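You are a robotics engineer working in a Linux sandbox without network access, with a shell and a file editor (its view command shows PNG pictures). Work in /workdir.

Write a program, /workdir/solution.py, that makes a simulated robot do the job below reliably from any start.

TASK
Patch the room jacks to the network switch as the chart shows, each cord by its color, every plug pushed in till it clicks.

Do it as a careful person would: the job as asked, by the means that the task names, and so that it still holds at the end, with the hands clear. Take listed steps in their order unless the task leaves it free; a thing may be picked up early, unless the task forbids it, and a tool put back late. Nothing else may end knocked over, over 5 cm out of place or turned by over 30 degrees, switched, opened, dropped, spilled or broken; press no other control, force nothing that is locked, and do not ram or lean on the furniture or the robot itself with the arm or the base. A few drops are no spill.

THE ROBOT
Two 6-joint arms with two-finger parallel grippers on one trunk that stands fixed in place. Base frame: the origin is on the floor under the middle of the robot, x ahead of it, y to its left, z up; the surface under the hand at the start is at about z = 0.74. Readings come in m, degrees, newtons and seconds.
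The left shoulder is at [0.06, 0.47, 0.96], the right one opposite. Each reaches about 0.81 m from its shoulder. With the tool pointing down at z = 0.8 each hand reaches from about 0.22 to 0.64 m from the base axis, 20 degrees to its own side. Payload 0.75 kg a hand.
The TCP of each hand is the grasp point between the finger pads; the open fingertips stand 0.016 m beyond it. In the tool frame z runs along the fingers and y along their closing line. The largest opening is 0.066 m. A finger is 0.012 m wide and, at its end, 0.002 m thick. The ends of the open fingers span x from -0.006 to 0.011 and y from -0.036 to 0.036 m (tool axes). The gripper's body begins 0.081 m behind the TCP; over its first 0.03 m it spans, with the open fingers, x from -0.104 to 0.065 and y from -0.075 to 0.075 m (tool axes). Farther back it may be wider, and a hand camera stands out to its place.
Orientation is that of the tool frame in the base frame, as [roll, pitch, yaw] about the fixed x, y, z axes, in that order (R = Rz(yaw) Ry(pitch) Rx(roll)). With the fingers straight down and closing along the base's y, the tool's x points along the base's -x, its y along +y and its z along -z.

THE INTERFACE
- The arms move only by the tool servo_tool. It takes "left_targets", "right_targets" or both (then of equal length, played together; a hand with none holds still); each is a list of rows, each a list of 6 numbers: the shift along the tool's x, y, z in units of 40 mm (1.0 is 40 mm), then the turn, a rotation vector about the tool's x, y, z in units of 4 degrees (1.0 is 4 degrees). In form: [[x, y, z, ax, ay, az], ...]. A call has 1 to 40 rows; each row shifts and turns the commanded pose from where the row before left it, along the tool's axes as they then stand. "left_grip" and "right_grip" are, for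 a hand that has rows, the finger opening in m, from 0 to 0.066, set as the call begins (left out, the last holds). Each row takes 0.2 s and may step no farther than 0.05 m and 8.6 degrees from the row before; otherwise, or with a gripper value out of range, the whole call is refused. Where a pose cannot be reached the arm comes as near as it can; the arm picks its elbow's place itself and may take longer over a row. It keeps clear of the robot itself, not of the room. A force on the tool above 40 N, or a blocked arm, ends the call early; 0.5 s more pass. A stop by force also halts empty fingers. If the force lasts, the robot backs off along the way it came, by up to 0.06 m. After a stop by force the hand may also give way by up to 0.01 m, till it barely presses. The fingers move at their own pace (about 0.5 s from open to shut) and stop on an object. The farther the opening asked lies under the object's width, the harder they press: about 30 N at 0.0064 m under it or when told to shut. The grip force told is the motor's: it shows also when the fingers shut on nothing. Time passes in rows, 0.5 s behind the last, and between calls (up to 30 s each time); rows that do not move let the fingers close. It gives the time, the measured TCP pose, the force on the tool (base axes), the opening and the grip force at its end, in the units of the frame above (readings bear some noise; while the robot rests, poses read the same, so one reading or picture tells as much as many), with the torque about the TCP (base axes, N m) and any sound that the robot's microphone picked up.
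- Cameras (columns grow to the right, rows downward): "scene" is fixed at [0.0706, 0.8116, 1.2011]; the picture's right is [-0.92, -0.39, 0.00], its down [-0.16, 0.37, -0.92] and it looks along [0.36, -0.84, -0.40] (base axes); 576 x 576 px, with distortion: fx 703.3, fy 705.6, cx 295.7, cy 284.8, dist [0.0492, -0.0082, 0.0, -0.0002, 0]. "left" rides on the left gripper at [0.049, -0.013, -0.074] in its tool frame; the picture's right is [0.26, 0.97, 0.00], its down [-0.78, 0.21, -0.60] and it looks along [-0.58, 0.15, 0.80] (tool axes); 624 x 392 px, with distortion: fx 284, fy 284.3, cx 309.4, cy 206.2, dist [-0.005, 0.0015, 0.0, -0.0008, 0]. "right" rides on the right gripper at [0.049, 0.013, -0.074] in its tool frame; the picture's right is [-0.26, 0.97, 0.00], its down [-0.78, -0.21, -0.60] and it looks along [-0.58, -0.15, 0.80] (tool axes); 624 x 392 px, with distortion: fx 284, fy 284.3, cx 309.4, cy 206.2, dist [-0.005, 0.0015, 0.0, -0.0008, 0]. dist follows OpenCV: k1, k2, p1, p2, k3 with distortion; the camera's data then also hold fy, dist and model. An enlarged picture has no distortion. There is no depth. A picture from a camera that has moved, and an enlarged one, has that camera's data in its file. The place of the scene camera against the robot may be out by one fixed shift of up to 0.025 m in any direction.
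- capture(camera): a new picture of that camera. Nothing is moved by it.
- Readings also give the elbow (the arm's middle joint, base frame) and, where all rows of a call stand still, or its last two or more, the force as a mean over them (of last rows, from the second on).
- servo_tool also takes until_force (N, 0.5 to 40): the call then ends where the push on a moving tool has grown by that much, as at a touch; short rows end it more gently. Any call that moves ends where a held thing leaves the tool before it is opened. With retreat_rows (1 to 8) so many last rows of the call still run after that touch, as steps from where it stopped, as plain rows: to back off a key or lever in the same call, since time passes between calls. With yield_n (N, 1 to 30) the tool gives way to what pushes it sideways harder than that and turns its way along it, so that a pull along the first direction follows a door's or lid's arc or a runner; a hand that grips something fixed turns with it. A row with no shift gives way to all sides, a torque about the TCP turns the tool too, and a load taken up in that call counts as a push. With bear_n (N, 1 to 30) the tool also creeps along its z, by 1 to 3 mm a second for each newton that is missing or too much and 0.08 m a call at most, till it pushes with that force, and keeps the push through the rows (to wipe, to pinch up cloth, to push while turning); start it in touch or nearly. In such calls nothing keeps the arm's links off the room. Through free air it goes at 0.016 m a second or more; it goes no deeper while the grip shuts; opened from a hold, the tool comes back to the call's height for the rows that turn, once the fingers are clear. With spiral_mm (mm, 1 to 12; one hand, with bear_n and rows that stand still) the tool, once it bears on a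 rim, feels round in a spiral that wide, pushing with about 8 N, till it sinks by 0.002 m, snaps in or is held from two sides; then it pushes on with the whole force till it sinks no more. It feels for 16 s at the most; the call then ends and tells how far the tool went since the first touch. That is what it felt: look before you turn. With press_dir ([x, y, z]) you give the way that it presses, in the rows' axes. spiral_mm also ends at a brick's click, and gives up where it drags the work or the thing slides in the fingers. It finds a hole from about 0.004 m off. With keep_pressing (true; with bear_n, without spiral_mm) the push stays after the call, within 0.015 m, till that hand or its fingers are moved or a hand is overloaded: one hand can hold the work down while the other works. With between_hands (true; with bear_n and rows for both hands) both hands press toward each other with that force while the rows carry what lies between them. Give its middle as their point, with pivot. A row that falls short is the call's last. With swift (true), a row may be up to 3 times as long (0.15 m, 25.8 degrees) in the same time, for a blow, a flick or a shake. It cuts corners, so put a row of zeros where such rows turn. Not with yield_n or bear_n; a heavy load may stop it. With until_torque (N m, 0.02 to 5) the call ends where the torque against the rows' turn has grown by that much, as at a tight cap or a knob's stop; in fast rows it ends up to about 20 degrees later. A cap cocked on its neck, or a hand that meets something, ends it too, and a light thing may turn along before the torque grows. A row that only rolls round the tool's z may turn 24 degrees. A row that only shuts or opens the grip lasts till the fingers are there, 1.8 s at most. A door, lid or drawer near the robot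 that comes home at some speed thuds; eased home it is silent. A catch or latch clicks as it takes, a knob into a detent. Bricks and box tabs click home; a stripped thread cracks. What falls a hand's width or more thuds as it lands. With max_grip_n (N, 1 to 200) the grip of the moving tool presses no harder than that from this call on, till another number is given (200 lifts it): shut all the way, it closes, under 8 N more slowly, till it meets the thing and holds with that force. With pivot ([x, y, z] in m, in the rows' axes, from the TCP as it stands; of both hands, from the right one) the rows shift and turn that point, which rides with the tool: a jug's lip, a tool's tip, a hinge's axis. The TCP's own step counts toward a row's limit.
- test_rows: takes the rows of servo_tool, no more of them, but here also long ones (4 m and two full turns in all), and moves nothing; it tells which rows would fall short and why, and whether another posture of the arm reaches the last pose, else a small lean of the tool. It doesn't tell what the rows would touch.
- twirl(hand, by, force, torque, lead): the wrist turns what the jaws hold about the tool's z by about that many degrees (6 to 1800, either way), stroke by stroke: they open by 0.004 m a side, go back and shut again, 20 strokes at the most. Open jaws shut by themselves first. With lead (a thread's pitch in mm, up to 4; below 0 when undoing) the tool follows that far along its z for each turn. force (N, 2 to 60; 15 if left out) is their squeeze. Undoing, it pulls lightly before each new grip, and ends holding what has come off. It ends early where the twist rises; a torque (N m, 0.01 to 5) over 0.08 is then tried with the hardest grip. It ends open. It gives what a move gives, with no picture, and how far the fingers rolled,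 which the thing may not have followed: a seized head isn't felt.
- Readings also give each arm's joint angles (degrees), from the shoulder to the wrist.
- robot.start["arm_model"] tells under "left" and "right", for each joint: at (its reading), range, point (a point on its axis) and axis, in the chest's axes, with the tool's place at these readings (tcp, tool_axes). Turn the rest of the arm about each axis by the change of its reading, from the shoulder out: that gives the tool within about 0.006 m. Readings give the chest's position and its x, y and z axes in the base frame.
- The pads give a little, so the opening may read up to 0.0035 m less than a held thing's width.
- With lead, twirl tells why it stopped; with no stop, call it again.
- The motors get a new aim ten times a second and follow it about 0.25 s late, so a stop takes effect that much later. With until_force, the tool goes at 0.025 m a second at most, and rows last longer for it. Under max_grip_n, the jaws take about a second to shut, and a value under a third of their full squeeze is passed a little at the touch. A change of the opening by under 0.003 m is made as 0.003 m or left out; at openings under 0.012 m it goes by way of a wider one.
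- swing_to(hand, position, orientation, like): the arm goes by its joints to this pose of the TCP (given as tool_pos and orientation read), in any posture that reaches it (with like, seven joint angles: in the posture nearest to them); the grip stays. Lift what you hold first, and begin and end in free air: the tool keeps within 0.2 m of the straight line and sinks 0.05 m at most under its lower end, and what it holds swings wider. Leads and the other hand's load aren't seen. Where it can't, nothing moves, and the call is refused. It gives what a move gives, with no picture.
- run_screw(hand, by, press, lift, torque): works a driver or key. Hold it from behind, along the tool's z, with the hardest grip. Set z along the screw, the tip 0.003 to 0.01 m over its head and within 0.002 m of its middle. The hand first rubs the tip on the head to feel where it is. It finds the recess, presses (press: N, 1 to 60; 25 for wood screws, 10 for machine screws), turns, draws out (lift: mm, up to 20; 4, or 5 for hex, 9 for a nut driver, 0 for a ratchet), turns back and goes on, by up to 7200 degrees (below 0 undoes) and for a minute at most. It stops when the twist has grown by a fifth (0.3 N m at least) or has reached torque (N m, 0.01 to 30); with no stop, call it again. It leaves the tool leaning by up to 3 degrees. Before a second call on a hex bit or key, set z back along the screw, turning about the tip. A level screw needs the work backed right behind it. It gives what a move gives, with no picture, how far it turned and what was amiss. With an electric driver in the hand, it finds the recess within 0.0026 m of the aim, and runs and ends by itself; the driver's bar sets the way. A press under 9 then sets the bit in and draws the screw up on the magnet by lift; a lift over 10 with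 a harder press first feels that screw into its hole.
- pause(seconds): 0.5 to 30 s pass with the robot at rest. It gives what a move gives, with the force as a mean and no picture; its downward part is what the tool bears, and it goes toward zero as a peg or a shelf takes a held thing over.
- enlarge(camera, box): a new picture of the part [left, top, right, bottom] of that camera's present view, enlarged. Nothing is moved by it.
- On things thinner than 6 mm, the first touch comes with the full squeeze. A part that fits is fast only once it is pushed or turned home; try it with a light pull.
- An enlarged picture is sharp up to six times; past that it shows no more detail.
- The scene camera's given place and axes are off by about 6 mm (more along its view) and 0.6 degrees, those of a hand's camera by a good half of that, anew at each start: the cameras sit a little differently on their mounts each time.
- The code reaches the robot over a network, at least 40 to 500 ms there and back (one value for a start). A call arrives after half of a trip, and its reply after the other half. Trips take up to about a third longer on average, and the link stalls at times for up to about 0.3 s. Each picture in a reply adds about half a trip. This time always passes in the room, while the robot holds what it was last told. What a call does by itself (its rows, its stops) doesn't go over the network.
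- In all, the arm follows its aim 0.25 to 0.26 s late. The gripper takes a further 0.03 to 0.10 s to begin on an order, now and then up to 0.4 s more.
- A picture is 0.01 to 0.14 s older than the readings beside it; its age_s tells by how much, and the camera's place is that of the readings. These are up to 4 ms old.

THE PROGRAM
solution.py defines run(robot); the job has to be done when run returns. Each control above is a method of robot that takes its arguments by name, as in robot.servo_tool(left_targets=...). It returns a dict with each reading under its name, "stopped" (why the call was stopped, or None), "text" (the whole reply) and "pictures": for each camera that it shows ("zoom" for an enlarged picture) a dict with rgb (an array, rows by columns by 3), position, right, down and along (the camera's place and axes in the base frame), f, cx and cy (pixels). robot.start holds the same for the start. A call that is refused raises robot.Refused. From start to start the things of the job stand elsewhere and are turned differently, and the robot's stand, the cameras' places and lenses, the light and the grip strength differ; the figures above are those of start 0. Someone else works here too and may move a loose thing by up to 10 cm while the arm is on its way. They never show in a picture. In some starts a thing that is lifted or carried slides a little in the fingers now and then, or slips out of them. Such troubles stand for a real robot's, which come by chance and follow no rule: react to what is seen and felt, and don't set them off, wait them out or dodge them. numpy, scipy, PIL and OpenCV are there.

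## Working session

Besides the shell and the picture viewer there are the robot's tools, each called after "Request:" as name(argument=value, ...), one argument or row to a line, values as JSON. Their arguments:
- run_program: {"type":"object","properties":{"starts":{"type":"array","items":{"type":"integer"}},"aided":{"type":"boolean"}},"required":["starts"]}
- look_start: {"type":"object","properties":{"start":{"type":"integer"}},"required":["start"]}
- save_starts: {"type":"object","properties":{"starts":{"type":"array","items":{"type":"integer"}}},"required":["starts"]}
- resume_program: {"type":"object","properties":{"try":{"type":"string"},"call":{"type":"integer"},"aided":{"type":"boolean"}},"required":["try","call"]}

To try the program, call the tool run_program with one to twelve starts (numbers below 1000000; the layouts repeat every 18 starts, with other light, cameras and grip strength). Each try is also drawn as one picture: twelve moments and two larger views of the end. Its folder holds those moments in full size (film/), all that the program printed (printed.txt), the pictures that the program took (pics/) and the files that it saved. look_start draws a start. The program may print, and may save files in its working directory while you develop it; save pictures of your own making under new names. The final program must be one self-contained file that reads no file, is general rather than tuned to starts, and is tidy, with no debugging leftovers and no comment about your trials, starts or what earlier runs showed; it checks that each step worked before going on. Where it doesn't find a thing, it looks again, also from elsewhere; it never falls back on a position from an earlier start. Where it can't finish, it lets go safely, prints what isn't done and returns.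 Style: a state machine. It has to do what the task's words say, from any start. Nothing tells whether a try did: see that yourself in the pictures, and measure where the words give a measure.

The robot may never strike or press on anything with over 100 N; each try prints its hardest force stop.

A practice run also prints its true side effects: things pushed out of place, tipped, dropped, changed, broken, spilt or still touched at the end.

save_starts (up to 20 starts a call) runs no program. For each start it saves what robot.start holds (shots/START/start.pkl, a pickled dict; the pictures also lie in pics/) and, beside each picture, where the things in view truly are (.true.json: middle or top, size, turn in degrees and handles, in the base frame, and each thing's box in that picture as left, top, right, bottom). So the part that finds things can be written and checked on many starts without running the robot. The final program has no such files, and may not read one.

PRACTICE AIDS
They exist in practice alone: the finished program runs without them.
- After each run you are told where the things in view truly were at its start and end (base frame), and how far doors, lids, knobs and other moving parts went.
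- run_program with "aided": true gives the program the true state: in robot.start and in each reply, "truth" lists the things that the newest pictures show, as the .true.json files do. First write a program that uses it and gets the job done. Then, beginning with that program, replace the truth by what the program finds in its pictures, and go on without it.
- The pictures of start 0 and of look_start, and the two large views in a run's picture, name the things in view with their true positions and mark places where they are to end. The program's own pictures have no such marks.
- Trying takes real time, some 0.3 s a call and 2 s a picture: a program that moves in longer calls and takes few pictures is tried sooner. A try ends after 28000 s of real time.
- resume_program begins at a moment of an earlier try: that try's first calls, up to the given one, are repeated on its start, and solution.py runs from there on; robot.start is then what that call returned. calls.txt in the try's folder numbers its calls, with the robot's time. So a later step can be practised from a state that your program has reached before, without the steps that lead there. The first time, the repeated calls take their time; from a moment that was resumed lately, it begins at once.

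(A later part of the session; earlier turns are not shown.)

```bash
cd /workdir && sed -n 1,300p src/20_view.py
```

```text
# ---------------------------------------------------------------- pictures

class View:
    """A hand camera's picture. It projects points that are given in that hand's tool frame."""

    def __init__(self, picture, mount, opening, cast=(0.0, 0.0)):
        self.matrix = np.array([[picture["f"], 0, picture["cx"]],
                                [0, picture.get("fy", picture["f"]), picture["cy"]], [0, 0, 1]])
        self.rgb = np.ascontiguousarray(picture["rgb"])
        if np.any(picture.get("dist", 0)):
            self.rgb = cv2.undistort(self.rgb, self.matrix, np.array(picture["dist"], float))
        self.size = np.array(self.rgb.shape[1::-1])
        self.focal, self.mount, self.opening = picture["f"], mount, opening
        smooth = cv2.GaussianBlur(self.rgb.astype(np.float32), (0, 0), 0.7) + 3
        self.tone = np.sqrt(smooth)
        self.bright = self.tone.max(2)
        self.warm = np.log(smooth[..., 0] / smooth[..., 1]) - np.float32(cast[0])
        self.sallow = np.log(smooth[..., 1] / smooth[..., 2]) - np.float32(cast[1])
        self.maps = {}
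        self.clear = np.pad(np.ones(self.size[::-1] - 4, np.float32), 2)
        self.hide(finger_points(part, side, opening) for side in (1, -1) for part in FINGER_PARTS)

    def hide(self, parts):
        """Marks what lies behind these convex parts (their corners in the tool frame) as out of sight."""
        mask = np.zeros(self.rgb.shape[:2], np.uint8)
        for part in parts:
            cv2.fillConvexPoly(mask, cv2.convexHull(self.project(part).round().astype(np.int32)), 1)
        margin = 2 * int(1 + 0.003 * self.focal) + 1
        self.clear = self.clear * (1 - cv2.dilate(mask, np.ones((margin, margin), np.uint8)))

    def finger_cast(self):
        """The camera's colour cast, as the black fingers show it."""
        inner = (cv2.erode(1 - self.clear, np.ones((25, 25), np.uint8)) > 0) & (self.bright < 9)
        red, green, blue = self.rgb[inner].mean(0) + 3
        return np.log(red / green), np.log(green / blue)

    def project(self, points):
        local = apply(inverse(self.mount), points)
        pixels = local[..., :2] / np.maximum(local[..., 2:], 4 * MM)
        return np.clip(pixels * np.diag(self.matrix)[:2] + self.matrix[:2, 2], -30000, 30000)

    def rays(self, pixels):
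        flat = (np.asarray(pixels, float) - self.matrix[:2, 2]) / np.diag(self.matrix)[:2]
        return np.concatenate([flat, np.ones_like(flat[..., :1])], -1) @ self.mount[:3, :3].T

    def eye(self, pose):
        """The camera's place in the frame of a thing whose pose in the tool frame is given."""
        return apply(inverse(pose), self.mount[:3, 3])

    def likeness(self, name):
        """How much each pixel has a cord's colour, a nose's grey or a finger's black (0 to 1)."""
        if name not in self.maps:
            warm, sallow = self.warm, self.sallow
            hue = np.hypot(warm + 0.03, sallow + 0.02)
            self.maps[name] = {
                "red": lambda: ramp(warm, 0.3, 0.55) * ramp(sallow, 0.55, 0.4),
                "green": lambda: ramp(warm, -0.05, -0.25) * ramp(sallow, 0.05, 0.2),
                "blue": lambda: ramp(warm + sallow, -0.2, -0.5) * ramp(sallow, -0.05, -0.2),
                "yellow": lambda: ramp(sallow, 0.45, 0.7) * ramp(abs(warm - 0.15), 0.3, 0.2),
                "grey": lambda: ramp(hue, 0.26, 0.13) * ramp(self.bright, 6.0, 7.5),
                "black": lambda: ramp(hue, 0.3, 0.17) * ramp(self.bright, 9.0, 7.5),
            }[name]().astype(np.float32)
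        return self.maps[name]

    def cords(self, colours):
        """1 where the picture shows something of these colours that is as thick as a cord."""
        coloured = np.maximum.reduce([self.likeness(colour) for colour in colours]) > 0.5
        size = 2 * int(0.5 + 0.004 * self.focal) + 1
        return cv2.morphologyEx(coloured.astype(np.uint8), cv2.MORPH_OPEN, np.ones((size, size), np.uint8)).astype(np.float32)

    def of_colour(self, colour):
        """This view with what lies behind cords of other colours out of sight."""
        view = copy.copy(self)
        view.clear = self.clear * (1 - cv2.dilate(self.cords(set(COLOURS) - {colour}), np.ones((3, 3), np.uint8)))
        return view


def sample(image, pixels):
    """The image's values at any array of pixel places; 0 outside of it."""
    flat = pixels.reshape(-1, 2).astype(np.float32)
    padded = np.zeros((-(-max(len(flat), 1) // 1024) * 1024, 2), np.float32)
    padded[:len(flat)] = flat
    values = cv2.remap(image, padded.reshape(-1, 1024, 2), None, cv2.INTER_LINEAR)
    return values.reshape(-1, *image.shape[2:])[:len(flat)].reshape(*pixels.shape[:-1], *image.shape[2:])


class Edges:
    """Points on a model's edges and the way to recognise them in an image.

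    kind: "step" (the image rises outward), "line" (a ridge) or "any" (a change of colour).
    """

    def __init__(self, points, tangents, outward, image, kind, least, masked=True):
        self.points, self.tangents, self.outward = points, tangents, outward
        self.image, self.kind, self.least, self.masked = image, kind, least, masked

    def normals(self, view, pose):
        pixels = view.project(apply(pose, self.points))
        along = view.project(apply(pose, self.points + 0.1 * MM * self.tangents)) - pixels
        away = view.project(apply(pose, self.points + 0.1 * MM * self.outward)) - pixels
        normals = unit(along[:, ::-1] * [1, -1])
        return pixels, normals * np.where((normals * away).sum(1) < 0, -1, 1)[:, None]

    def search(self, view, pose, reach):
        """Looks across each edge for its place in the image: points, pixels and normals found."""
        pixels, normals = self.normals(view, pose)
        radius = max(2.0, reach * view.focal / np.linalg.norm(self.points - view.eye(pose), axis=1).mean())
        steps = np.arange(-radius - 2, radius + 2.01, 0.5)
        places = pixels[:, None] + steps[:, None] * normals[:, None]
        sideways = normals[:, None, ::-1] * [1, -1]
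        profile = sum(sample(self.image, places + k * sideways) for k in (-1.5, 0, 1.5)) / 3
        if self.kind == "line":
            response = -8 * gaussian_filter1d(profile, 2.0, axis=1, order=2)
        else:
            response = 2 * gaussian_filter1d(profile, 1.4, axis=1, order=1)
        if self.kind == "any":
            response = np.linalg.norm(response, axis=2)
        usable = sample(view.clear if self.masked else np.ones_like(view.clear), places) > 0.99
        peak = np.zeros_like(usable)
        peak[:, 1:-1] = (response[:, 1:-1] >= response[:, :-2]) & (response[:, 1:-1] > response[:, 2:])
        rating = response * peak * usable * (abs(steps) <= radius) * (1 - 0.5 * (steps / (radius + 2)) ** 2)
        best = rating.argmax(1).clip(1, len(steps) - 2)
        before, at, after = (response[np.arange(len(best)), best + k] for k in (-1, 0, 1))
        offset = steps[best] + 0.25 * (before - after) / np.minimum(before - 2 * at + after, -1e-9)
        expected = usable[:, len(steps) // 2]
        found = expected & (rating.max(1) > self.least)
        return self.points[found], (pixels + offset[:, None] * normals)[found], normals[found], expected.sum()


def straight_edges(segments, spacing):
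    """Points, tangents and outward directions along (start, end, outward) segments."""
    points, tangents, outward = [], [], []
    for start, end, out in segments:
        start, end = np.asarray(start), np.asarray(end)
        count = max(3, int(np.linalg.norm(end - start) / spacing))
        points.append(start + (np.arange(count)[:, None] + 1) / (count + 1) * (end - start))
        tangents.append(np.tile(unit(end - start), (count, 1)))
        outward.append(np.tile(out, (count, 1)))
    return np.vstack(points), np.vstack(tangents), np.vstack(outward)


def fit_pose(views, outline, pose, deviations, reaches_mm, prior=None):
    """Fits a thing's pose in the tool frame to its edges.

    outline(view, pose) lists the Edges to look for. Returns the pose, the share of the expected
    edge points that were found where the pose puts them, and their number.
    """
    prior = pose if prior is None else prior
    good = expected = 0
    for reach in reaches_mm:
        matches = [(view, *edges.search(view, pose, reach * MM))
                   for view in views for edges in outline(view, pose) if len(edges.points)]
        expected = sum(match[4] for match in matches)
        for _ in range(4):
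            normal = np.diag(deviations ** -2.0)
            gradient = normal @ to_vector(inverse(prior) @ pose)
            good = 0
            for view, points, pixels, normals, _count in matches:
                to_camera = inverse(view.mount) @ pose
                local = apply(to_camera, points)
                depth = np.maximum(local[:, 2:], 4 * MM)
                error = ((view.project(apply(pose, points)) - pixels) * normals).sum(1)
                lever = np.hstack([normals, -(normals * local[:, :2]).sum(1, keepdims=True) / depth])
                lever = lever * view.focal / depth @ to_camera[:3, :3]
                jacobian = np.hstack([lever, np.cross(points, lever)])
                scale = np.maximum(0.5, 0.25 * reach * MM * view.focal / depth[:, 0])
                weight = 0.5 / (scale ** 2 + error ** 2) * (abs(error) < 6 * scale)
                normal += jacobian.T @ (jacobian * weight[:, None])
                gradient += jacobian.T @ (weight * error)
                good += (abs(error) < np.maximum(1.0, 0.15 * MM * view.focal / depth[:, 0])).sum()
            pose = pose @ from_vector(-np.linalg.solve(normal, gradient))
    return pose, good / max(expected, 1), good


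def best_shift(view, edges, pose, shifts):
    """Of the shifts (in the thing's frame), the one that lays its step edges best on the image's."""
    pixels, normals = edges.normals(view, pose)
    scale = view.focal / np.linalg.norm(edges.points - view.eye(pose), axis=1).mean()
    blur = max(0.8, 0.3 * MM * scale)
    smooth = cv2.GaussianBlur(edges.image, (0, 0), blur)
    slope = np.dstack(np.gradient(smooth)[::-1]) * (blur + 0.7)
    if edges.masked:
        slope = slope * view.clear[..., None]
    near = (abs(pixels - view.size / 2) < view.size / 2 + abs(shifts).max() * scale).all(1)
    places = view.project(apply(pose, edges.points[near] + shifts[:, None]))
    rating = np.clip((sample(slope.astype(np.float32), places) * normals[near]).sum(2) / edges.least, -1, 2).sum(1)
    return pose @ frame(shifts[rating.argmax()])


# ---------------------------------------------------------------- fingers

def finger_edges(view, image, least):
    segments = []
    for side in (1, -1):
        front, back, ridge = finger_points(np.array([TIP_FRONT, TIP_BACK, FINGER_RIDGE]), side, view.opening)
        segments += [(front, back, (0, -side, 0.3)), (front, (front + ridge) / 2, (0, -side, 0))]
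    return Edges(*straight_edges(segments, 0.8 * MM), image, "step", least, masked=False)


def fit_fingers(views):
    """Where the pictures show the fingers against where the mount puts them: a pose, and its quality."""
    shifts = grid(*[np.arange(-14, 14.1, 1.0) * MM] * 3)
    rating = np.zeros(len(shifts))
    for view in views:
        inside, outside = [], []
        for side in (1, -1):
            inside.append(finger_points(np.array([[1.5, 0.5, 15], [8.5, 0.7, 15], [5, 0.8, 14], [-1, 2, 9], [-3, 2.5, 3],
                                                  [10, 3, 9], [11, 6, 3]]) * MM, side, view.opening))
            outside.append(finger_points(np.array([[0, -1.5, 16], [5, -1.5, 16], [9.6, -1.5, 16], [-2.5, -1, 9],
                                                   [-4.5, -0.5, 3], [12, 0, 17.5], [14.5, 4, 15], [16, 8, 11]]) * MM,
                                         side, view.opening))
        for points, sign in ((np.vstack(inside), 1), (np.vstack(outside), -1)):
            rating += sign * sample(view.likeness("black"), view.project(points + shifts[:, None])).mean(1)
    pose = frame(shifts[(rating - np.linalg.norm(shifts, axis=1)).argmax()])
    pose, _, _ = fit_pose(views, lambda view, _: [finger_edges(view, -view.likeness("black"), 0.08)],
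                          pose, spread(5, 0.1), (2.0, 1.0))
    pose, share, _ = fit_pose(views, lambda view, _: [finger_edges(view, view.bright, 0.1)],
                              pose, spread(2, 0.35), (0.6, 0.3, 0.2))
    return pose, share


# ---------------------------------------------------------------- panel

def jack_corners(jack):
    half = JACK_HALF * [[1, -1], [-1, -1], [-1, 1], [1, 1]]
    return np.column_stack([np.zeros(4), JACK_Y[jack] + half[:, 0], half[:, 1]])


def box_of(jacks):
    return np.array([[0, jacks[-1] - BOX_MARGIN, BOX_BOTTOM], [BOX_DEPTH, jacks[0] + BOX_MARGIN, BOX_TOP]])


def jack_edges(view, jacks, spacing=1.0 * MM):
    segments = []
    for jack in jacks:
        quad = jack_corners(jack)
        segments += [(quad[k], quad[(k + 1) % 4], out)
                     for k, out in enumerate([(0, 0, -1), (0, -1, 0), (0, 0, 1), (0, 1, 0)])]
    return Edges(*straight_edges(segments, spacing), view.bright, "step", 0.35)


def panel_outline(view, empty_jacks):
    """The openings of the empty jacks, the lines between the jacks and the boxes' lower edges."""
    found = [jack_edges(view, empty_jacks)]
    for row, sign, lines in ((ROOM_JACKS, -1, ROOM_JACKS[1:] + 15 * MM), (SWITCH_JACKS, 1, SWITCH_JACKS[1:] + 15 * MM)):
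        upright = [((0, y, -10 * MM), (0, y, 31 * MM), (0, 1, 0)) for y in lines]
        found.append(Edges(*straight_edges(upright, 2 * MM), sign * view.tone[..., 1], "line", 0.15))
        lower = [((0, row[0] + 18 * MM, BOX_BOTTOM), (0, row[-1] - 18 * MM, BOX_BOTTOM), (0, 0, 1))]
        found.append(Edges(*straight_edges(lower, 4 * MM), view.tone[..., 2], "step", 0.25))
    return found


def jack_outline(jack, empty_jacks):
    """The panel's outline in the frame of one of its jacks."""
    def outline(view, _):
        found = panel_outline(view, empty_jacks)
        for edges in found:
            edges.points = edges.points - [0, JACK_Y[jack], 0]
        return found
    return outline


def match_jack(view, pose, wide):
    """The jack's pose, shifted along the face onto a dark opening with a light rim, and its rating (up to 1)."""
    edges = jack_edges(view, [0], 1.5 * MM)
    rim = edges.points - [0, JACK_Y[0], 0] + 0.5 * MM * edges.outward
    inside = grid([0], np.linspace(-5.7, 5.7, 7), np.linspace(-3.7, 3.7, 5)) * MM
    steps = np.arange(-wide, wide + 0.1 * MM, 0.5 * MM)
    shifts = grid([0], steps, steps)
    rim, inside = (view.project(apply(pose, points + shifts[:, None])) for points in (rim, inside))
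    rim_clear, inside_clear = (sample(view.clear, pixels) > 0.99 for pixels in (rim, inside))
    dark = np.sort(sample(view.bright, inside) * inside_clear, axis=1)[:, -2:].mean(1, keepdims=True)
    light = ramp(sample(view.bright, rim) / np.maximum(dark, 1), 1.0, 1.35) * rim_clear * (inside_clear.mean(1, keepdims=True) > 0.25)
    rating = light.sum(1) / np.maximum(rim_clear.sum(1), 0.6 * rim.shape[1])
    best = (rating + 0.1 * light.mean(1) - 5 * np.linalg.norm(shifts, axis=1)).argmax()
    return pose @ frame(shifts[best]), rating[best]


def middle_in_sight(view, pose):
    """The middle of the jacks that the view shows, in the panel's frame."""
    jacks = JACK_Y[:, None] * [0, 1, 0]
    return np.average(jacks, axis=0, weights=sample(view.clear, view.project(apply(pose, jacks))) + 1e-6)


def dark_spots(view, tool):
    """Where dark spots of a jack's size and shape lie, if they are at the jacks' height (base frame)."""
    eye, places = apply(tool, view.mount[:3, 3]), []
    for level in (4.5, 5.2, 6.0, 7.0, 8.0, 9.5):
        _, _, stats, centres = cv2.connectedComponentsWithStats((view.bright < level).astype(np.uint8), connectivity=4)
        for (_, _, width, height, area), centre in zip(stats[1:], centres[1:]):
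            ray = view.rays(centre) @ tool[:3, :3].T
            if area < 12 or area < 0.5 * width * height or ray[2] > -0.15 or ray[0] < 0.2:
                continue
            place = eye + ray * (JACK_Z - eye[2]) / ray[2]
            opening = view.project(apply(inverse(tool), place + jack_corners(0) - [0, JACK_Y[0], 0]))
            if (0.45 < area / cv2.contourArea(opening.astype(np.float32)) < 1.7
                    and all(np.linalg.norm(place - other) > 5 * MM for other in places)):
                places.append(place)
    return np.array(places)
```

```bash
cd /workdir && sed -n 300,600p src/20_view.py
```

```text
def even_rows(places):
    """The longest rows of places that are spaced like jacks, each from left to right."""
    rows = []
    for first, second in itertools.permutations(range(len(places)), 2):
        step = places[second] - places[first]
        if 22 * MM < np.linalg.norm(step) < 40 * MM and -step[1] > abs(step[0]):
            row = [first, second]
            while True:
                distances = np.linalg.norm(places - (2 * places[row[-1]] - places[row[-2]]), axis=1)
                if distances.min() > 5 * MM:
                    break
                row.append(distances.argmin())
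            rows.append(row)
    return [places[row] for row in rows if len(row) >= 3 and not any(set(row) < set(other) for other in rows)]


def panel_from_row(view, tool, places, row):
    """The panel's pose in the tool frame, given that the places are those of a row of its jacks."""
    eye = apply(tool, view.mount[:3, 3])
    step = (places[-1] - places[0]) / (len(row) - 1)
    middle = eye + (places.mean(0) - eye) * 30 * MM / np.linalg.norm(step)
    pose = inverse(tool) @ frame(middle, yaw=np.arctan2(step[0], -step[1]) / DEG) @ frame((0, -row.mean(), 0))
    model = np.column_stack([0 * row, row, 0 * row])
    pixels = view.project(apply(inverse(tool), places))
    weights = 1 / spread(30, (4, 4, 20))

    def misfit(change):
        return np.concatenate([(view.project(apply(pose @ from_vector(change), model)) - pixels).ravel(), change * weights])

    for _ in range(5):
        pose = pose @ from_vector(-np.linalg.lstsq(slopes(misfit, np.zeros(6)).T, misfit(np.zeros(6)), rcond=None)[0])
    return pose


def dark_jacks(view, pose):
    """For each jack: 1 if it shows as a dark opening, -1 if it doesn't, 0 if it is out of sight."""
    offsets = np.array([[0, 0, 0], [0, 3, 0], [0, -3, 0], [0, 10.5, 0], [0, -10.5, 0], [0, 0, -9]]) * MM
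    pixels = view.project(apply(pose, JACK_Y[:, None, None] * [0, 1, 0] + offsets))
    bright = sample(view.bright, pixels)
    dark = bright[:, :3].max(1) < 0.8 * np.median(bright[:, 3:], axis=1)
    return np.where(dark, 1, -1) * (sample(view.clear, pixels).min(1) > 0.99)


def search_panel(view, tool):
    """The panel's pose in the tool frame if the view shows enough of its jacks, else None."""
    best = (6, None)
    for places in even_rows(dark_spots(view, tool)):
        below = view.project(apply(inverse(tool), places - [0, 0, 13 * MM]))
        row = SWITCH_JACKS if sample(view.likeness("blue"), below).mean() > 0.5 else ROOM_JACKS
        for first in range(len(row) - len(places) + 1):
            pose = panel_from_row(view, tool, places, row[first:first + len(places)])
            pose, share, _ = fit_pose([view], lambda view, _: panel_outline(view, range(len(JACK_Y))),
                                      pose, spread(15, 4), (3, 2, 1.2, 0.6, 0.3))
            jacks = dark_jacks(view, pose)
            rating = jacks.sum() + share
            note("   panel?", len(places), first, rpy(tool @ pose), round(share, 2), jacks)  #D
            if share > 0.6 and rating > best[0] and (jacks < 0).sum() <= 1:
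                best = (rating, pose)
    return best[1]


# ---------------------------------------------------------------- plugs

LEAST_CONTACT_CONTRAST = 0.015


def box_outline(eye, box, rounding, spacing):
    """The outline of a rounded box as the eye sees it: points, tangents and outward directions."""
    inner, segments = box + [[rounding], [-rounding]], []
    for along, first_side, second_side in itertools.product(range(3), (0, 1), (0, 1)):
        i, j = (along + 1) % 3, (along + 2) % 3
        start, end = inner[0].copy(), inner[1].copy()
        start[i] = end[i] = inner[first_side, i]
        start[j] = end[j] = inner[second_side, j]
        sight = eye - start
        sign_i, sign_j = 2 * first_side - 1, 2 * second_side - 1
        if (sign_i * sight[i] > 0) == (sign_j * sight[j] > 0):
            continue
        out = np.zeros(3)
        out[i], out[j] = sight[j], -sight[i]
        out = unit(out) * np.sign(out[i] * sign_i + out[j] * sign_j)
        segments.append((start + rounding * out, end + rounding * out, out))
    return straight_edges(segments, spacing)


def corner_outline(eye, box, rounding):
    """The arcs at a rounded box's corners, as box_outline gives its sides."""
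    inner = box + [[rounding], [-rounding]]
    sight = unit(eye - box.mean(0))
    first = unit(np.cross(sight, [0.3, 0.5, 0.8]))
    angles = np.arange(0, 360, 18)[:, None] * DEG
    outward = np.cos(angles) * first + np.sin(angles) * np.cross(sight, first)
    centres = np.where(outward > 0, inner[1], inner[0])
    sights = unit(eye - centres)
    outward = unit(outward - sights * (outward * sights).sum(1, keepdims=True))
    valid = (np.where(outward > 0, inner[1], inner[0]) == centres).all(1)
    return [part[valid] for part in (centres + rounding * outward, np.cross(sights, outward), outward)]


def cone_outline(eye, spacing):
    """The sides of the cone behind the boot, and the rim of its end where that faces the eye."""
    out = unit(np.cross([1, 0, 0], eye))
    sides = straight_edges([([CONE[0, 0], 0, 0] + sign * out * CONE_RADII[0], [CONE[1, 0], 0, 0] + sign * out * CONE_RADII[1],
                             sign * out) for sign in (1, -1)], spacing)
    angles = np.linspace(-80, 80, int(7 * MM / spacing) if eye[0] < CONE[0, 0] else 0)[:, None] * DEG
    radial = np.sin(angles) * out + np.cos(angles) * np.cross(out, [1, 0, 0])
    rim = [CONE[0, 0], 0, 0] + CONE_RADII[0] * radial, np.cross([1, 0, 0], radial), radial
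    return [np.vstack(parts) for parts in zip(sides, rim)]


def contact_outline():
    top, segments = NOSE[1, 2], []
    for y in CONTACT_Y:
        segments += [((CONTACT_X[0], y + side * 0.25 * MM, top), (CONTACT_X[1], y + side * 0.25 * MM, top), (0, side, 0))
                     for side in (1, -1)]
        segments.append(((CONTACT_X[0], y - 0.1 * MM, top), (CONTACT_X[0], y + 0.1 * MM, top), (-1, 0, 0)))
    return straight_edges(segments, 2 * MM)


def unhidden(eye, outline):
    """The part of an outline that the plug itself doesn't hide from the eye."""
    ray = outline[0][:, None] + unit(eye - outline[0])[:, None] * np.arange(0.7, 30, 1.0)[:, None] * MM
    hidden = np.zeros(ray.shape[:2], bool)
    for box, rounding in ((BOOT, BOOT_ROUNDING), (NOSE, NOSE_ROUNDING)):
        beyond = abs(ray - box.mean(0)) - (box[1] - box[0]) / 2 + rounding
        hidden |= np.linalg.norm(np.maximum(beyond, 0), axis=2) < rounding - 0.1 * MM
    radius = np.interp(ray[..., 0], CONE[:, 0], CONE_RADII, left=CORD_RADIUS, right=0)
    hidden |= np.linalg.norm(ray[..., 1:], axis=2) < radius - 0.2 * MM
    return [part[~hidden.any(1)] for part in outline]


def plug_outlines(eye, spacing):
    """The visible outlines of the boot and of the nose."""
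    nose = box_outline(eye, NOSE, NOSE_ROUNDING, spacing)
    return (unhidden(eye, box_outline(eye, BOOT, BOOT_ROUNDING, spacing)),
            unhidden(eye, [part[nose[0][:, 0] > 1 * MM] for part in nose]))


def plug_by_colour(colour):
    def outline(view, pose):
        boot, nose = plug_outlines(view.eye(pose), 1.0 * MM)
        return [Edges(*boot, -view.likeness(colour), "step", 0.05), Edges(*nose, -view.likeness("grey"), "step", 0.05)]
    return outline


def plug_by_contrast(masked, depth=0.0):
    """All edges of a plug whose nose may be this deep in a jack."""
    def outline(view, pose):
        eye = view.eye(pose)
        boot, nose = plug_outlines(eye, 0.8 * MM)
        parts = [boot, unhidden(eye, cone_outline(eye, 1.0 * MM)), unhidden(eye, corner_outline(eye, BOOT, BOOT_ROUNDING))]
        edges = [Edges(*part, view.tone, "any", 0.1, masked) for part in parts + [nose] * (depth < 1.5 * MM)]
        if view.focal * MM > 6 * np.linalg.norm(eye) and eye[2] > BOOT[1, 2] and depth < 1.5 * MM:
            edges.append(Edges(*unhidden(eye, contact_outline()), view.tone[..., 2], "step", 0.1, masked))
        return edges
    return outline


def rate_plug(view, colour, pose, shifts):
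    """How well a plug explains the picture (up to 1) at the pose, moved by each of the shifts (tool axes)."""
    eye = view.eye(pose)
    boot, nose = plug_outlines(eye, 3.5 * MM)
    in_boot = grid([-20, -14, -8, -3], [-4.5, 0, 4.5], [-3, 5]) * MM
    in_nose = grid([2, 5, 8, 11], [-4, 0, 4], [-2, 4]) * MM
    in_cone = grid([-34, -31, -28, -25], [-1, 1], [1]) * MM
    off_boot, off_nose = boot[0] + 2.2 * MM * boot[2], nose[0] + 2.2 * MM * nose[2]
    parts = ((in_boot[~behind_box(eye, in_boot, NOSE)], colour, 0.4),
             (in_nose[~behind_box(eye, in_nose, BOOT)], "grey", 0.45),
             (in_cone, colour, 0.15),
             (off_boot[~behind_box(eye, off_boot, CONE)], colour, -0.45),
             (off_nose, colour, -0.1), (off_nose, "grey", -0.15))
    rating = np.zeros(len(shifts))
    for points, name, weight in parts:
        if len(points):
            pixels = view.project(apply(pose, points) + shifts[:, None])
            clear = sample(view.clear, pixels)
            rating += weight * (sample(view.likeness(name), pixels) * clear).sum(1) / np.maximum(clear.sum(1), 0.55 * len(points))
    return rating


def match_plug(view, tool, colour, place, headings):
    """The best pose (tool frame) of a plug that lies with its boot near the place, and its rating."""
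    to_tool = inverse(tool)
    sight = apply(to_tool, place) - view.mount[:3, 3]
    across = unit(np.cross(sight, to_tool[:3, 2] + [0.01, 0.02, 0]))
    axes = np.array([across, unit(np.cross(sight, across)), unit(sight)])
    steep = max(0.3, -unit(sight) @ to_tool[:3, 2])
    shifts = grid(np.arange(-6, 6.1, 2), np.arange(-6, 6.1, 2), np.array([-10, 0, 10]) / steep) * MM @ axes
    best = (-1.0, None)
    for yaw in headings:
        pose = to_tool @ frame(place, yaw=yaw) @ frame((-BOOT[:, 0].mean(), 0, 0))
        rating = rate_plug(view, colour, pose, shifts)
        if rating.max() > best[0]:
            best = (rating.max(), shifted(pose, shifts[rating.argmax()]))
    return best[1], best[0]


def fit_plug(view, starts, deviations, masked=True, depth=0.0):
    """The best fit of a plug (tool frame) from several start poses, and the share of its outline that fits."""
    best = (starts[0], 0.0)
    for start in starts:
        pose, share, count = fit_pose([view], plug_by_contrast(masked, depth), start, deviations, (1.2, 0.7, 0.4, 0.25, 0.25), starts[0])
        best = max(best, (pose, share * min(1.0, count / 40)), key=lambda fit: fit[1])
        if best[1] > 0.8:
            break
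    return best


def contact_contrast(view, pose):
    """How strongly the contacts' stripes show on the top of the nose; None if that isn't in sight."""
    across = np.linspace(-4, 4, 49) * MM
    points = grid(np.linspace(9.6, 12.2, 5) * MM, across, [NOSE[1, 2]])
    eye, pixels = view.eye(pose), view.project(apply(pose, points))
    hidden = behind_box(eye, points, BOOT) | (sample(view.clear, pixels) < 0.5)
    stripe = np.linalg.norm(pixels[6] - pixels[0])
    if eye[2] < 0.3 * np.linalg.norm(eye) or stripe < 3.5 or hidden.mean() > 0.6:
        return None
    tone = sample(view.tone[..., 2], pixels).reshape(5, -1)
    window = np.hanning(len(across)) * ~hidden.reshape(5, -1)
    mean = (tone * window).sum() / window.sum()
    waves = np.exp(2j * np.pi * across / (CONTACT_Y[1] - CONTACT_Y[0]))
    return 2 * abs(((tone - mean) * window * waves).sum(1)).sum() / window.sum() / mean


def right_way_round(view, pose):
    """The outline of a plug is the same upside down; its contacts tell which way it lies."""
    flipped = pose @ frame(roll=180)
    top, bottom = contact_contrast(view, pose), contact_contrast(view, flipped)
    return flipped if (top is not None and top < LEAST_CONTACT_CONTRAST) or (bottom or 0) > LEAST_CONTACT_CONTRAST else pose


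def fit_lying_plug(view, colour, pose):
    """The pose of a plug that may lie rolled from the given pose, and the share of its outline that fits."""
    best = (pose, 0.0)
    for roll in (0, 30, -30, 60, -60, 90):
        start, deviations = pose @ frame(roll=roll), spread(5, (10 if roll else 5, 5, 12))
        rough, _, _ = fit_pose([view], plug_by_colour(colour), start, deviations, (3, 2, 1))
        fit, share = fit_plug(view, [rough, start] + [rough @ frame((x * MM, 0, 0)) for x in (-2, 2)], deviations)
        if share > best[1] + 0.08 * (roll != 0):
            best = (fit, share)
        if best[1] > 0.7:
            break
    return right_way_round(view, best[0]), best[1]


def fit_held_plug(view, pose, depth=0.0):
    """The plug may have slid between the pads, or swivelled about them."""
    pivot = frame(apply(inverse(pose), BETWEEN_TIPS) * [1, 0, 1])
    changes = sorted(itertools.product((0, -2, 2), (0, -2, 2), (0, -7, 7, -15, 15)), key=lambda c: abs(c[0]) + abs(c[1]) + abs(c[2]) / 4)
    starts = [pose @ pivot @ frame((x * MM, 0, z * MM), pitch=pitch) @ inverse(pivot) for x, z, pitch in changes]
    return fit_plug(view, starts, spread((3, 0.7, 3), (2, 8, 2)), masked=False, depth=depth)


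def boot_places(view, tool, colour, middle, half_size):
    """Places on the table, within the given rectangle, where the colour lies thicker than a cord."""
    xs, ys = (np.arange(m - h, m + h, MM) for m, h in zip(middle, half_size))
    points = grid(xs, ys, [TABLE_Z + BOOT[1, 2]]).reshape(len(xs), len(ys), 3)
    seen = sample(view.likeness(colour) * view.clear, view.project(apply(inverse(tool), points)))
    thick = cv2.GaussianBlur(seen, (0, 0), 4.5)
    peaks = np.argwhere((thick == cv2.dilate(thick, np.ones((13, 13), np.uint8))) & (thick > 0.5))
    places = []
    for index in sorted(map(tuple, peaks), key=lambda at: -thick[at]):
        if all(np.linalg.norm(points[index] - other) > 7 * MM for other in places):
            places.append(points[index])
    return places


def levelled(pose):
    """A plug's pose with the boot where it is, but neither rolled nor pitched."""
    return frame(apply(pose, BOOT.mean(0)), yaw=heading(pose)) @ frame(-BOOT.mean(0))
```

```bash
cd /workdir && cat src/30_arm.py
```

```text
# ---------------------------------------------------------------- arms

UPPER_ARM, FOREARM, HAND = np.array([0.0596, 0, 0.3]), 0.3, 0.2
JOINT_LOW = np.array([-172, -100, 16, -140, 10, -170]) * DEG
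JOINT_HIGH = np.array([172, 68.5, 172, 140, 122, 170]) * DEG
JOINT_STIFFNESS = np.array([155, 220, 400, 52, 120, 30])
# The arm's weight is shared by elbow, wrist and TCP. Sag and loaded play are per metre of its lever.
WEIGHT_SHARES = np.array([0.157, 0.572, 0.271])
JOINT_SAG = np.array([0, 3.11, 1.59, 6.95, 3.58, 0]) * DEG
JOINT_PLAY = np.array([0.147, 0.429, 0.514, 0.08, 0.172, 0.085]) * DEG
LOADED_PLAY = np.array([0, 1.593, -0.545, 0, 0, 0]) * DEG
LEAST_JOINT_STEP = 0.025 * DEG
FINGERS_DOWN = np.diag([-1.0, 1.0, -1.0, 1.0])
WIDE_OPEN = 66 * MM


class Setback(Exception):
    """A step didn't work out."""


def leaning(position, yaw=0.0, pitch=0.0):
    """A tool pose with the fingers down, leaning by the pitch toward the heading given as yaw."""
    return frame(position, 0, -pitch, yaw) @ FINGERS_DOWN


def facing(tool):
    """The heading of a tool pose, as leaning takes it."""
    return np.arctan2(-tool[0, 1], tool[1, 1]) / DEG


def turn_y(angle):
    return np.array([[np.cos(angle), 0, np.sin(angle)], [0, 1, 0], [-np.sin(angle), 0, np.cos(angle)]])


def turn_z(angle):
    return np.array([[np.cos(angle), -np.sin(angle), 0], [np.sin(angle), np.cos(angle), 0], [0, 0, 1]])


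def joint_margin(joints):
    return np.minimum(joints - JOINT_LOW, JOINT_HIGH - joints).min() / DEG


class Arm:
    """An arm with its hand camera. Poses are true ones: its readings, less their known errors."""

    def __init__(self, robot, name):
        self.robot, self.name, self.side = robot, name, 1 if name == "left" else -1
        start = robot.start
        self.shoulder = np.add(start["chest position"], start["arm_model"][name]["point"][1]).round(2)
        self.errors, self.clicked = np.zeros(12), False
        self.read(start)
        self.command = self.joints + self.slack(self.joints)[0]
        picture = start["pictures"][name]
        self.mount = inverse(self.forward(self.joints)) @ camera_pose(picture)
        self.cast = View(picture, self.mount, self.opening).finger_cast()
        self.mount = inverse(fit_fingers([self.view_of(picture)])[0]) @ self.mount
        self.lens = self.view_of(picture)

    def read(self, reply):
        angles = np.delete(reply[self.name + "_joint angles"], 2) * DEG * [-self.side, 1, 1, -self.side, 1, -self.side]
        self.joints = self.solve(frame(reply[self.name + "_tool_pos"], *reply[self.name + "_orientation"]), angles)
        self.opening = reply[self.name + "_grip_width"]
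        self.force = np.array(reply.get(self.name + "_mean force", reply[self.name + "_contact_force"]))  #D
        self.listen(reply)

    def listen(self, reply):
        heard = [line for line in reply["text"].splitlines() if line.startswith("heard")]
        self.clicked |= any("snap" in line or "click" in line for line in heard)
        return reply

    # ---- kinematics

    def forward(self, joints):
        base = turn_z(joints[0])
        forearm = base @ turn_y(joints[1] + joints[2])
        pose = np.eye(4)
        pose[:3, :3] = forearm @ turn_z(joints[3]) @ turn_y(joints[4]) @ turn_z(joints[5])
        pose[:3, 3] = self.shoulder + base @ turn_y(joints[1]) @ UPPER_ARM + FOREARM * forearm[:, 2] + HAND * pose[:3, 2]
        return pose

    def wrist(self, pose):
        return pose[:3, 3] - HAND * pose[:3, 2] - self.shoulder

    def solve(self, pose, like=None):
        """The joint angles of a pose as it is read, with the wrist bent down or nearest to the given angles."""
        wrist = self.wrist(pose)
        upper, crank = np.linalg.norm(UPPER_ARM), np.arctan2(UPPER_ARM[0], UPPER_ARM[2])
        bend = np.arccos(np.clip((wrist @ wrist - upper ** 2 - FOREARM ** 2) / (2 * upper * FOREARM), -1, 1))
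        waist = np.arctan2(wrist[1], wrist[0])
        lift = np.arctan2(np.hypot(*wrist[:2]), wrist[2]) - np.arctan2(FOREARM * np.sin(bend), upper + FOREARM * np.cos(bend))
        hand = (turn_z(waist) @ turn_y(lift + bend)).T @ pose[:3, :3]
        joints = np.array([waist, lift - crank, bend + crank, np.arctan2(hand[1, 2], hand[0, 2]),
                           np.arccos(np.clip(hand[2, 2], -1, 1)), np.arctan2(hand[2, 1], -hand[2, 0])])
        if like is None:
            return joints
        flipped = joints * [1, 1, 1, 1, -1, 1] + [0, 0, 0, np.pi, 0, np.pi]
        return like + min((wrap((each - like) / DEG) * DEG for each in (joints, flipped)), key=np.linalg.norm)

    def pose_at(self, joints, errors):
        return self.forward(joints + errors[:6]) @ from_vector(errors[6:])

    def joints_for(self, pose, like=None):
        like = None if like is None else like + self.errors[:6]
        return self.solve(pose @ inverse(from_vector(self.errors[6:])), like) - self.errors[:6]

    @property
    def pose(self):
        return self.pose_at(self.joints, self.errors)

    def margin(self, poses):
        """How far, in degrees, the joints stay within their ranges at all of the poses."""
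        return joint_margin(np.array([self.joints_for(pose) for pose in poses]))

    def slack(self, joints):
        """How far each joint hangs behind its command by weight, and how far friction lets it trail besides."""
        def height(angles):
            pose = self.forward(angles)
            return WEIGHT_SHARES @ [(turn_y(angles[1]) @ UPPER_ARM)[2], self.wrist(pose)[2], pose[2, 3]]

        levers = slopes(height, joints)
        return JOINT_SAG * levers, JOINT_PLAY + LOADED_PLAY * abs(levers)

    def track(self, start, goals, step):
        """Joint angles that take the TCP along straight lines through the goals, the wrist turning evenly."""
        track = [start]
        for goal in goals:
            start, end = track[-1], self.joints_for(goal, track[-1])
            if abs(end - start).max() > 25 * DEG:
                end = self.joints_for(goal)
            origin = self.pose_at(start, self.errors)[:3, 3]
            count = int(np.ceil(max(np.linalg.norm(goal[:3, 3] - origin) / step, abs(end - start).max() / DEG / 7, 1)))
            for share in np.arange(1, count + 1) / count:
                between = start + share * (end - start)
                pose = self.pose_at(between, self.errors)
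                pose[:3, 3] = origin + share * (goal[:3, 3] - origin)
                track.append(self.joints_for(pose, between))
        return np.array(track)

    # ---- moving

    def play(self, commands, grip=None):
        """Sends the arm through these commands (joint angles), a row each. Tells whether all of them ran."""
        poses = [self.forward(joints) for joints in [self.command, *commands]]
        rows = []
        for before, after in zip(poses, poses[1:]):
            change = to_vector(inverse(before) @ after)
            count = int(max(1, np.ceil(np.linalg.norm(change[:3]) / 0.048), np.ceil(np.linalg.norm(change[3:]) / DEG / 8.4)))
            between = [before @ from_vector(change * k / count) for k in range(count + 1)]
            rows += [(to_vector(inverse(a) @ b) / spread(40, 4)).round(6).tolist() for a, b in zip(between, between[1:])]
        options = {} if grip is None else {self.name + "_grip": float(grip)}
        for first in range(0, len(rows), 40):
            reply = self.robot.servo_tool(**{self.name + "_targets": rows[first:first + 40]}, **options)
            self.read(reply)
            if reply["stopped"] or "out of reach" in reply["text"]:
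                self.command = self.joints + (0 if reply["stopped"] else self.slack(self.joints)[0])
                return False
        self.command = self.solve(poses[-1], self.joints)
        return True

    def travel(self, *goals, step=30 * MM, free=True, grip=None):
        """Moves along straight lines through the goals, each joint led by its sag and its play.
        At the end the play is taken out of the command again, so that the arm doesn't creep on."""
        origin, reached, way, commands = self.pose, self.joints, np.zeros(6), []
        for joints in self.track(self.joints, goals, step)[1:]:
            moving = abs(joints - reached) > LEAST_JOINT_STEP
            new_way = np.where(moving, np.sign(joints - reached), way)
            sag, play = self.slack(joints)
            if step <= 10 * MM and (new_way != way).any():
                commands.append(reached + sag + 0.85 * new_way * play)
            way, reached = new_way, np.where(moving, joints, reached)
            commands.append(np.minimum(reached + sag + way * play, JOINT_HIGH + 1.4 * DEG))
        if not self.play(commands + commands[-1:] * 2 + [reached + sag], grip):
            raise Setback(f"the {self.name} arm's move was cut short")
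        note("   travel", self.name, "miss", ((self.pose - goals[-1])[:3, 3] / MM).round(1), "lag", ((self.joints - reached) / DEG).round(2), self.force.round())  #D
        if free:
            # After a short move the model knows the arm's place about as well as a reading does.
            doubt = distance(origin, goals[-1]) / (60 * MM) + distance(self.pose, goals[-1]) / (4 * MM)
            self.joints = reached + min(1.0, 0.2 + doubt) * (self.joints - reached)
            self.command = self.joints + sag

    def press(self, goals, forces):
        """Pushes at each goal in turn with its force (base axes). The joints are unequally soft, so each is led
        by its own share of the load: a command that only lay deeper would also push sideways."""
        joints, commands = self.joints, []
        for goal, force in zip(goals, forces):
            joints = self.joints_for(goal, joints)
            ahead = self.joints_for(shifted(goal, MM * unit(force)), joints) - joints
            sag, play = self.slack(joints)
            load = slopes(lambda angles: self.forward(angles)[:3, 3] @ force, joints)
            commands.append(joints + sag + np.clip(ahead / LEAST_JOINT_STEP, -1, 1) * play + load / JOINT_STIFFNESS)
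        return self.play(commands + commands[-1:] * 3)

    def relax(self):
        return self.play([self.joints + self.slack(self.joints)[0]] * 3)

    def grip(self, opening):
        self.play([self.command] * 4, opening)

    # ---- looking

    def view_of(self, picture):
        return View(picture, self.mount, self.opening, self.cast)

    def look(self):
        return self.view_of(self.listen(self.robot.capture(camera=self.name))["pictures"][self.name])

    def look_closely(self, points):
        """An enlarged view of the points (tool frame)."""
        view = self.lens
        pixels = view.project(points)
        low, high = np.maximum(pixels.min(0), 0), np.minimum(pixels.max(0), view.size)
        size = view.size * np.clip(((high - low) / view.size).max(), 1 / 6, 1)
        corner = np.clip((low + high - size) / 2, 0, view.size - size)
        box = [int(round(value)) for value in (*corner, *(corner + size))]
        return self.view_of(self.listen(self.robot.enlarge(camera=self.name, box=box))["pictures"]["zoom"])


class Calibration:
    """Learns the panel's place and each arm's reading errors from what the hand cameras see."""

    ARM_SPREAD = np.concatenate([np.full(6, 2 * DEG), spread(4, 1.5)])

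    def __init__(self, arms, panel):
        self.arms = arms
        self.state = np.concatenate([panel[:2, 3], [heading(panel) * DEG], np.zeros(24)])
        self.covariance = np.diag(np.concatenate([[0.1, 0.1, 10 * DEG], self.ARM_SPREAD, self.ARM_SPREAD]) ** 2)
        self.last_joints = {arm: arm.joints for arm in arms}

    @staticmethod
    def panel_in(state):
        return frame((state[0], state[1], JACK_Z), yaw=state[2] / DEG)

    @property
    def panel(self):
        return self.panel_in(self.state)

    def learn_panel(self, arm, seen, middle, deviations):
        """Takes in the panel's pose in the tool frame, as it was seen around the middle (panel frame)."""
        self.learn(arm, lambda tool, panel: to_vector(inverse(panel @ frame(middle)) @ tool @ seen @ frame(middle)), deviations)

    def learn_height(self, arm, seen):
        """Takes in the pose, in the tool frame, of a plug that lies on the table."""
        self.learn(arm, lambda tool, _: apply(tool @ seen, BOOT.mean(0))[2:] - LYING_Z, np.array([3 * MM]))

    def learn(self, arm, misfit_of, deviations):
        first = 3 + 12 * self.arms.index(arm)
        own = slice(first, first + 12)

        def misfit(state):
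            return misfit_of(arm.pose_at(arm.joints, state[own]), self.panel_in(state))

        note("   calib misfit", arm.name, (misfit(self.state) / spread(1, 1)[:len(deviations)]).round(1))  #D
        moved = min(1.0, np.linalg.norm(arm.joints - self.last_joints[arm]) / (30 * DEG))
        self.last_joints[arm] = arm.joints
        self.covariance[own, own] += moved * np.diag((0.07 * self.ARM_SPREAD) ** 2)
        state = self.state
        for _ in range(2):
            jacobian = slopes(misfit, state).T
            doubt = jacobian @ self.covariance @ jacobian.T + np.diag(deviations ** 2)
            gain = self.covariance @ jacobian.T @ np.linalg.inv(doubt)
            state = self.state - gain @ (misfit(state) + jacobian @ (self.state - state))
        self.state, self.covariance = state, self.covariance - gain @ jacobian @ self.covariance
        for index, each in enumerate(self.arms):
            each.errors = state[3 + 12 * index:15 + 12 * index]
```

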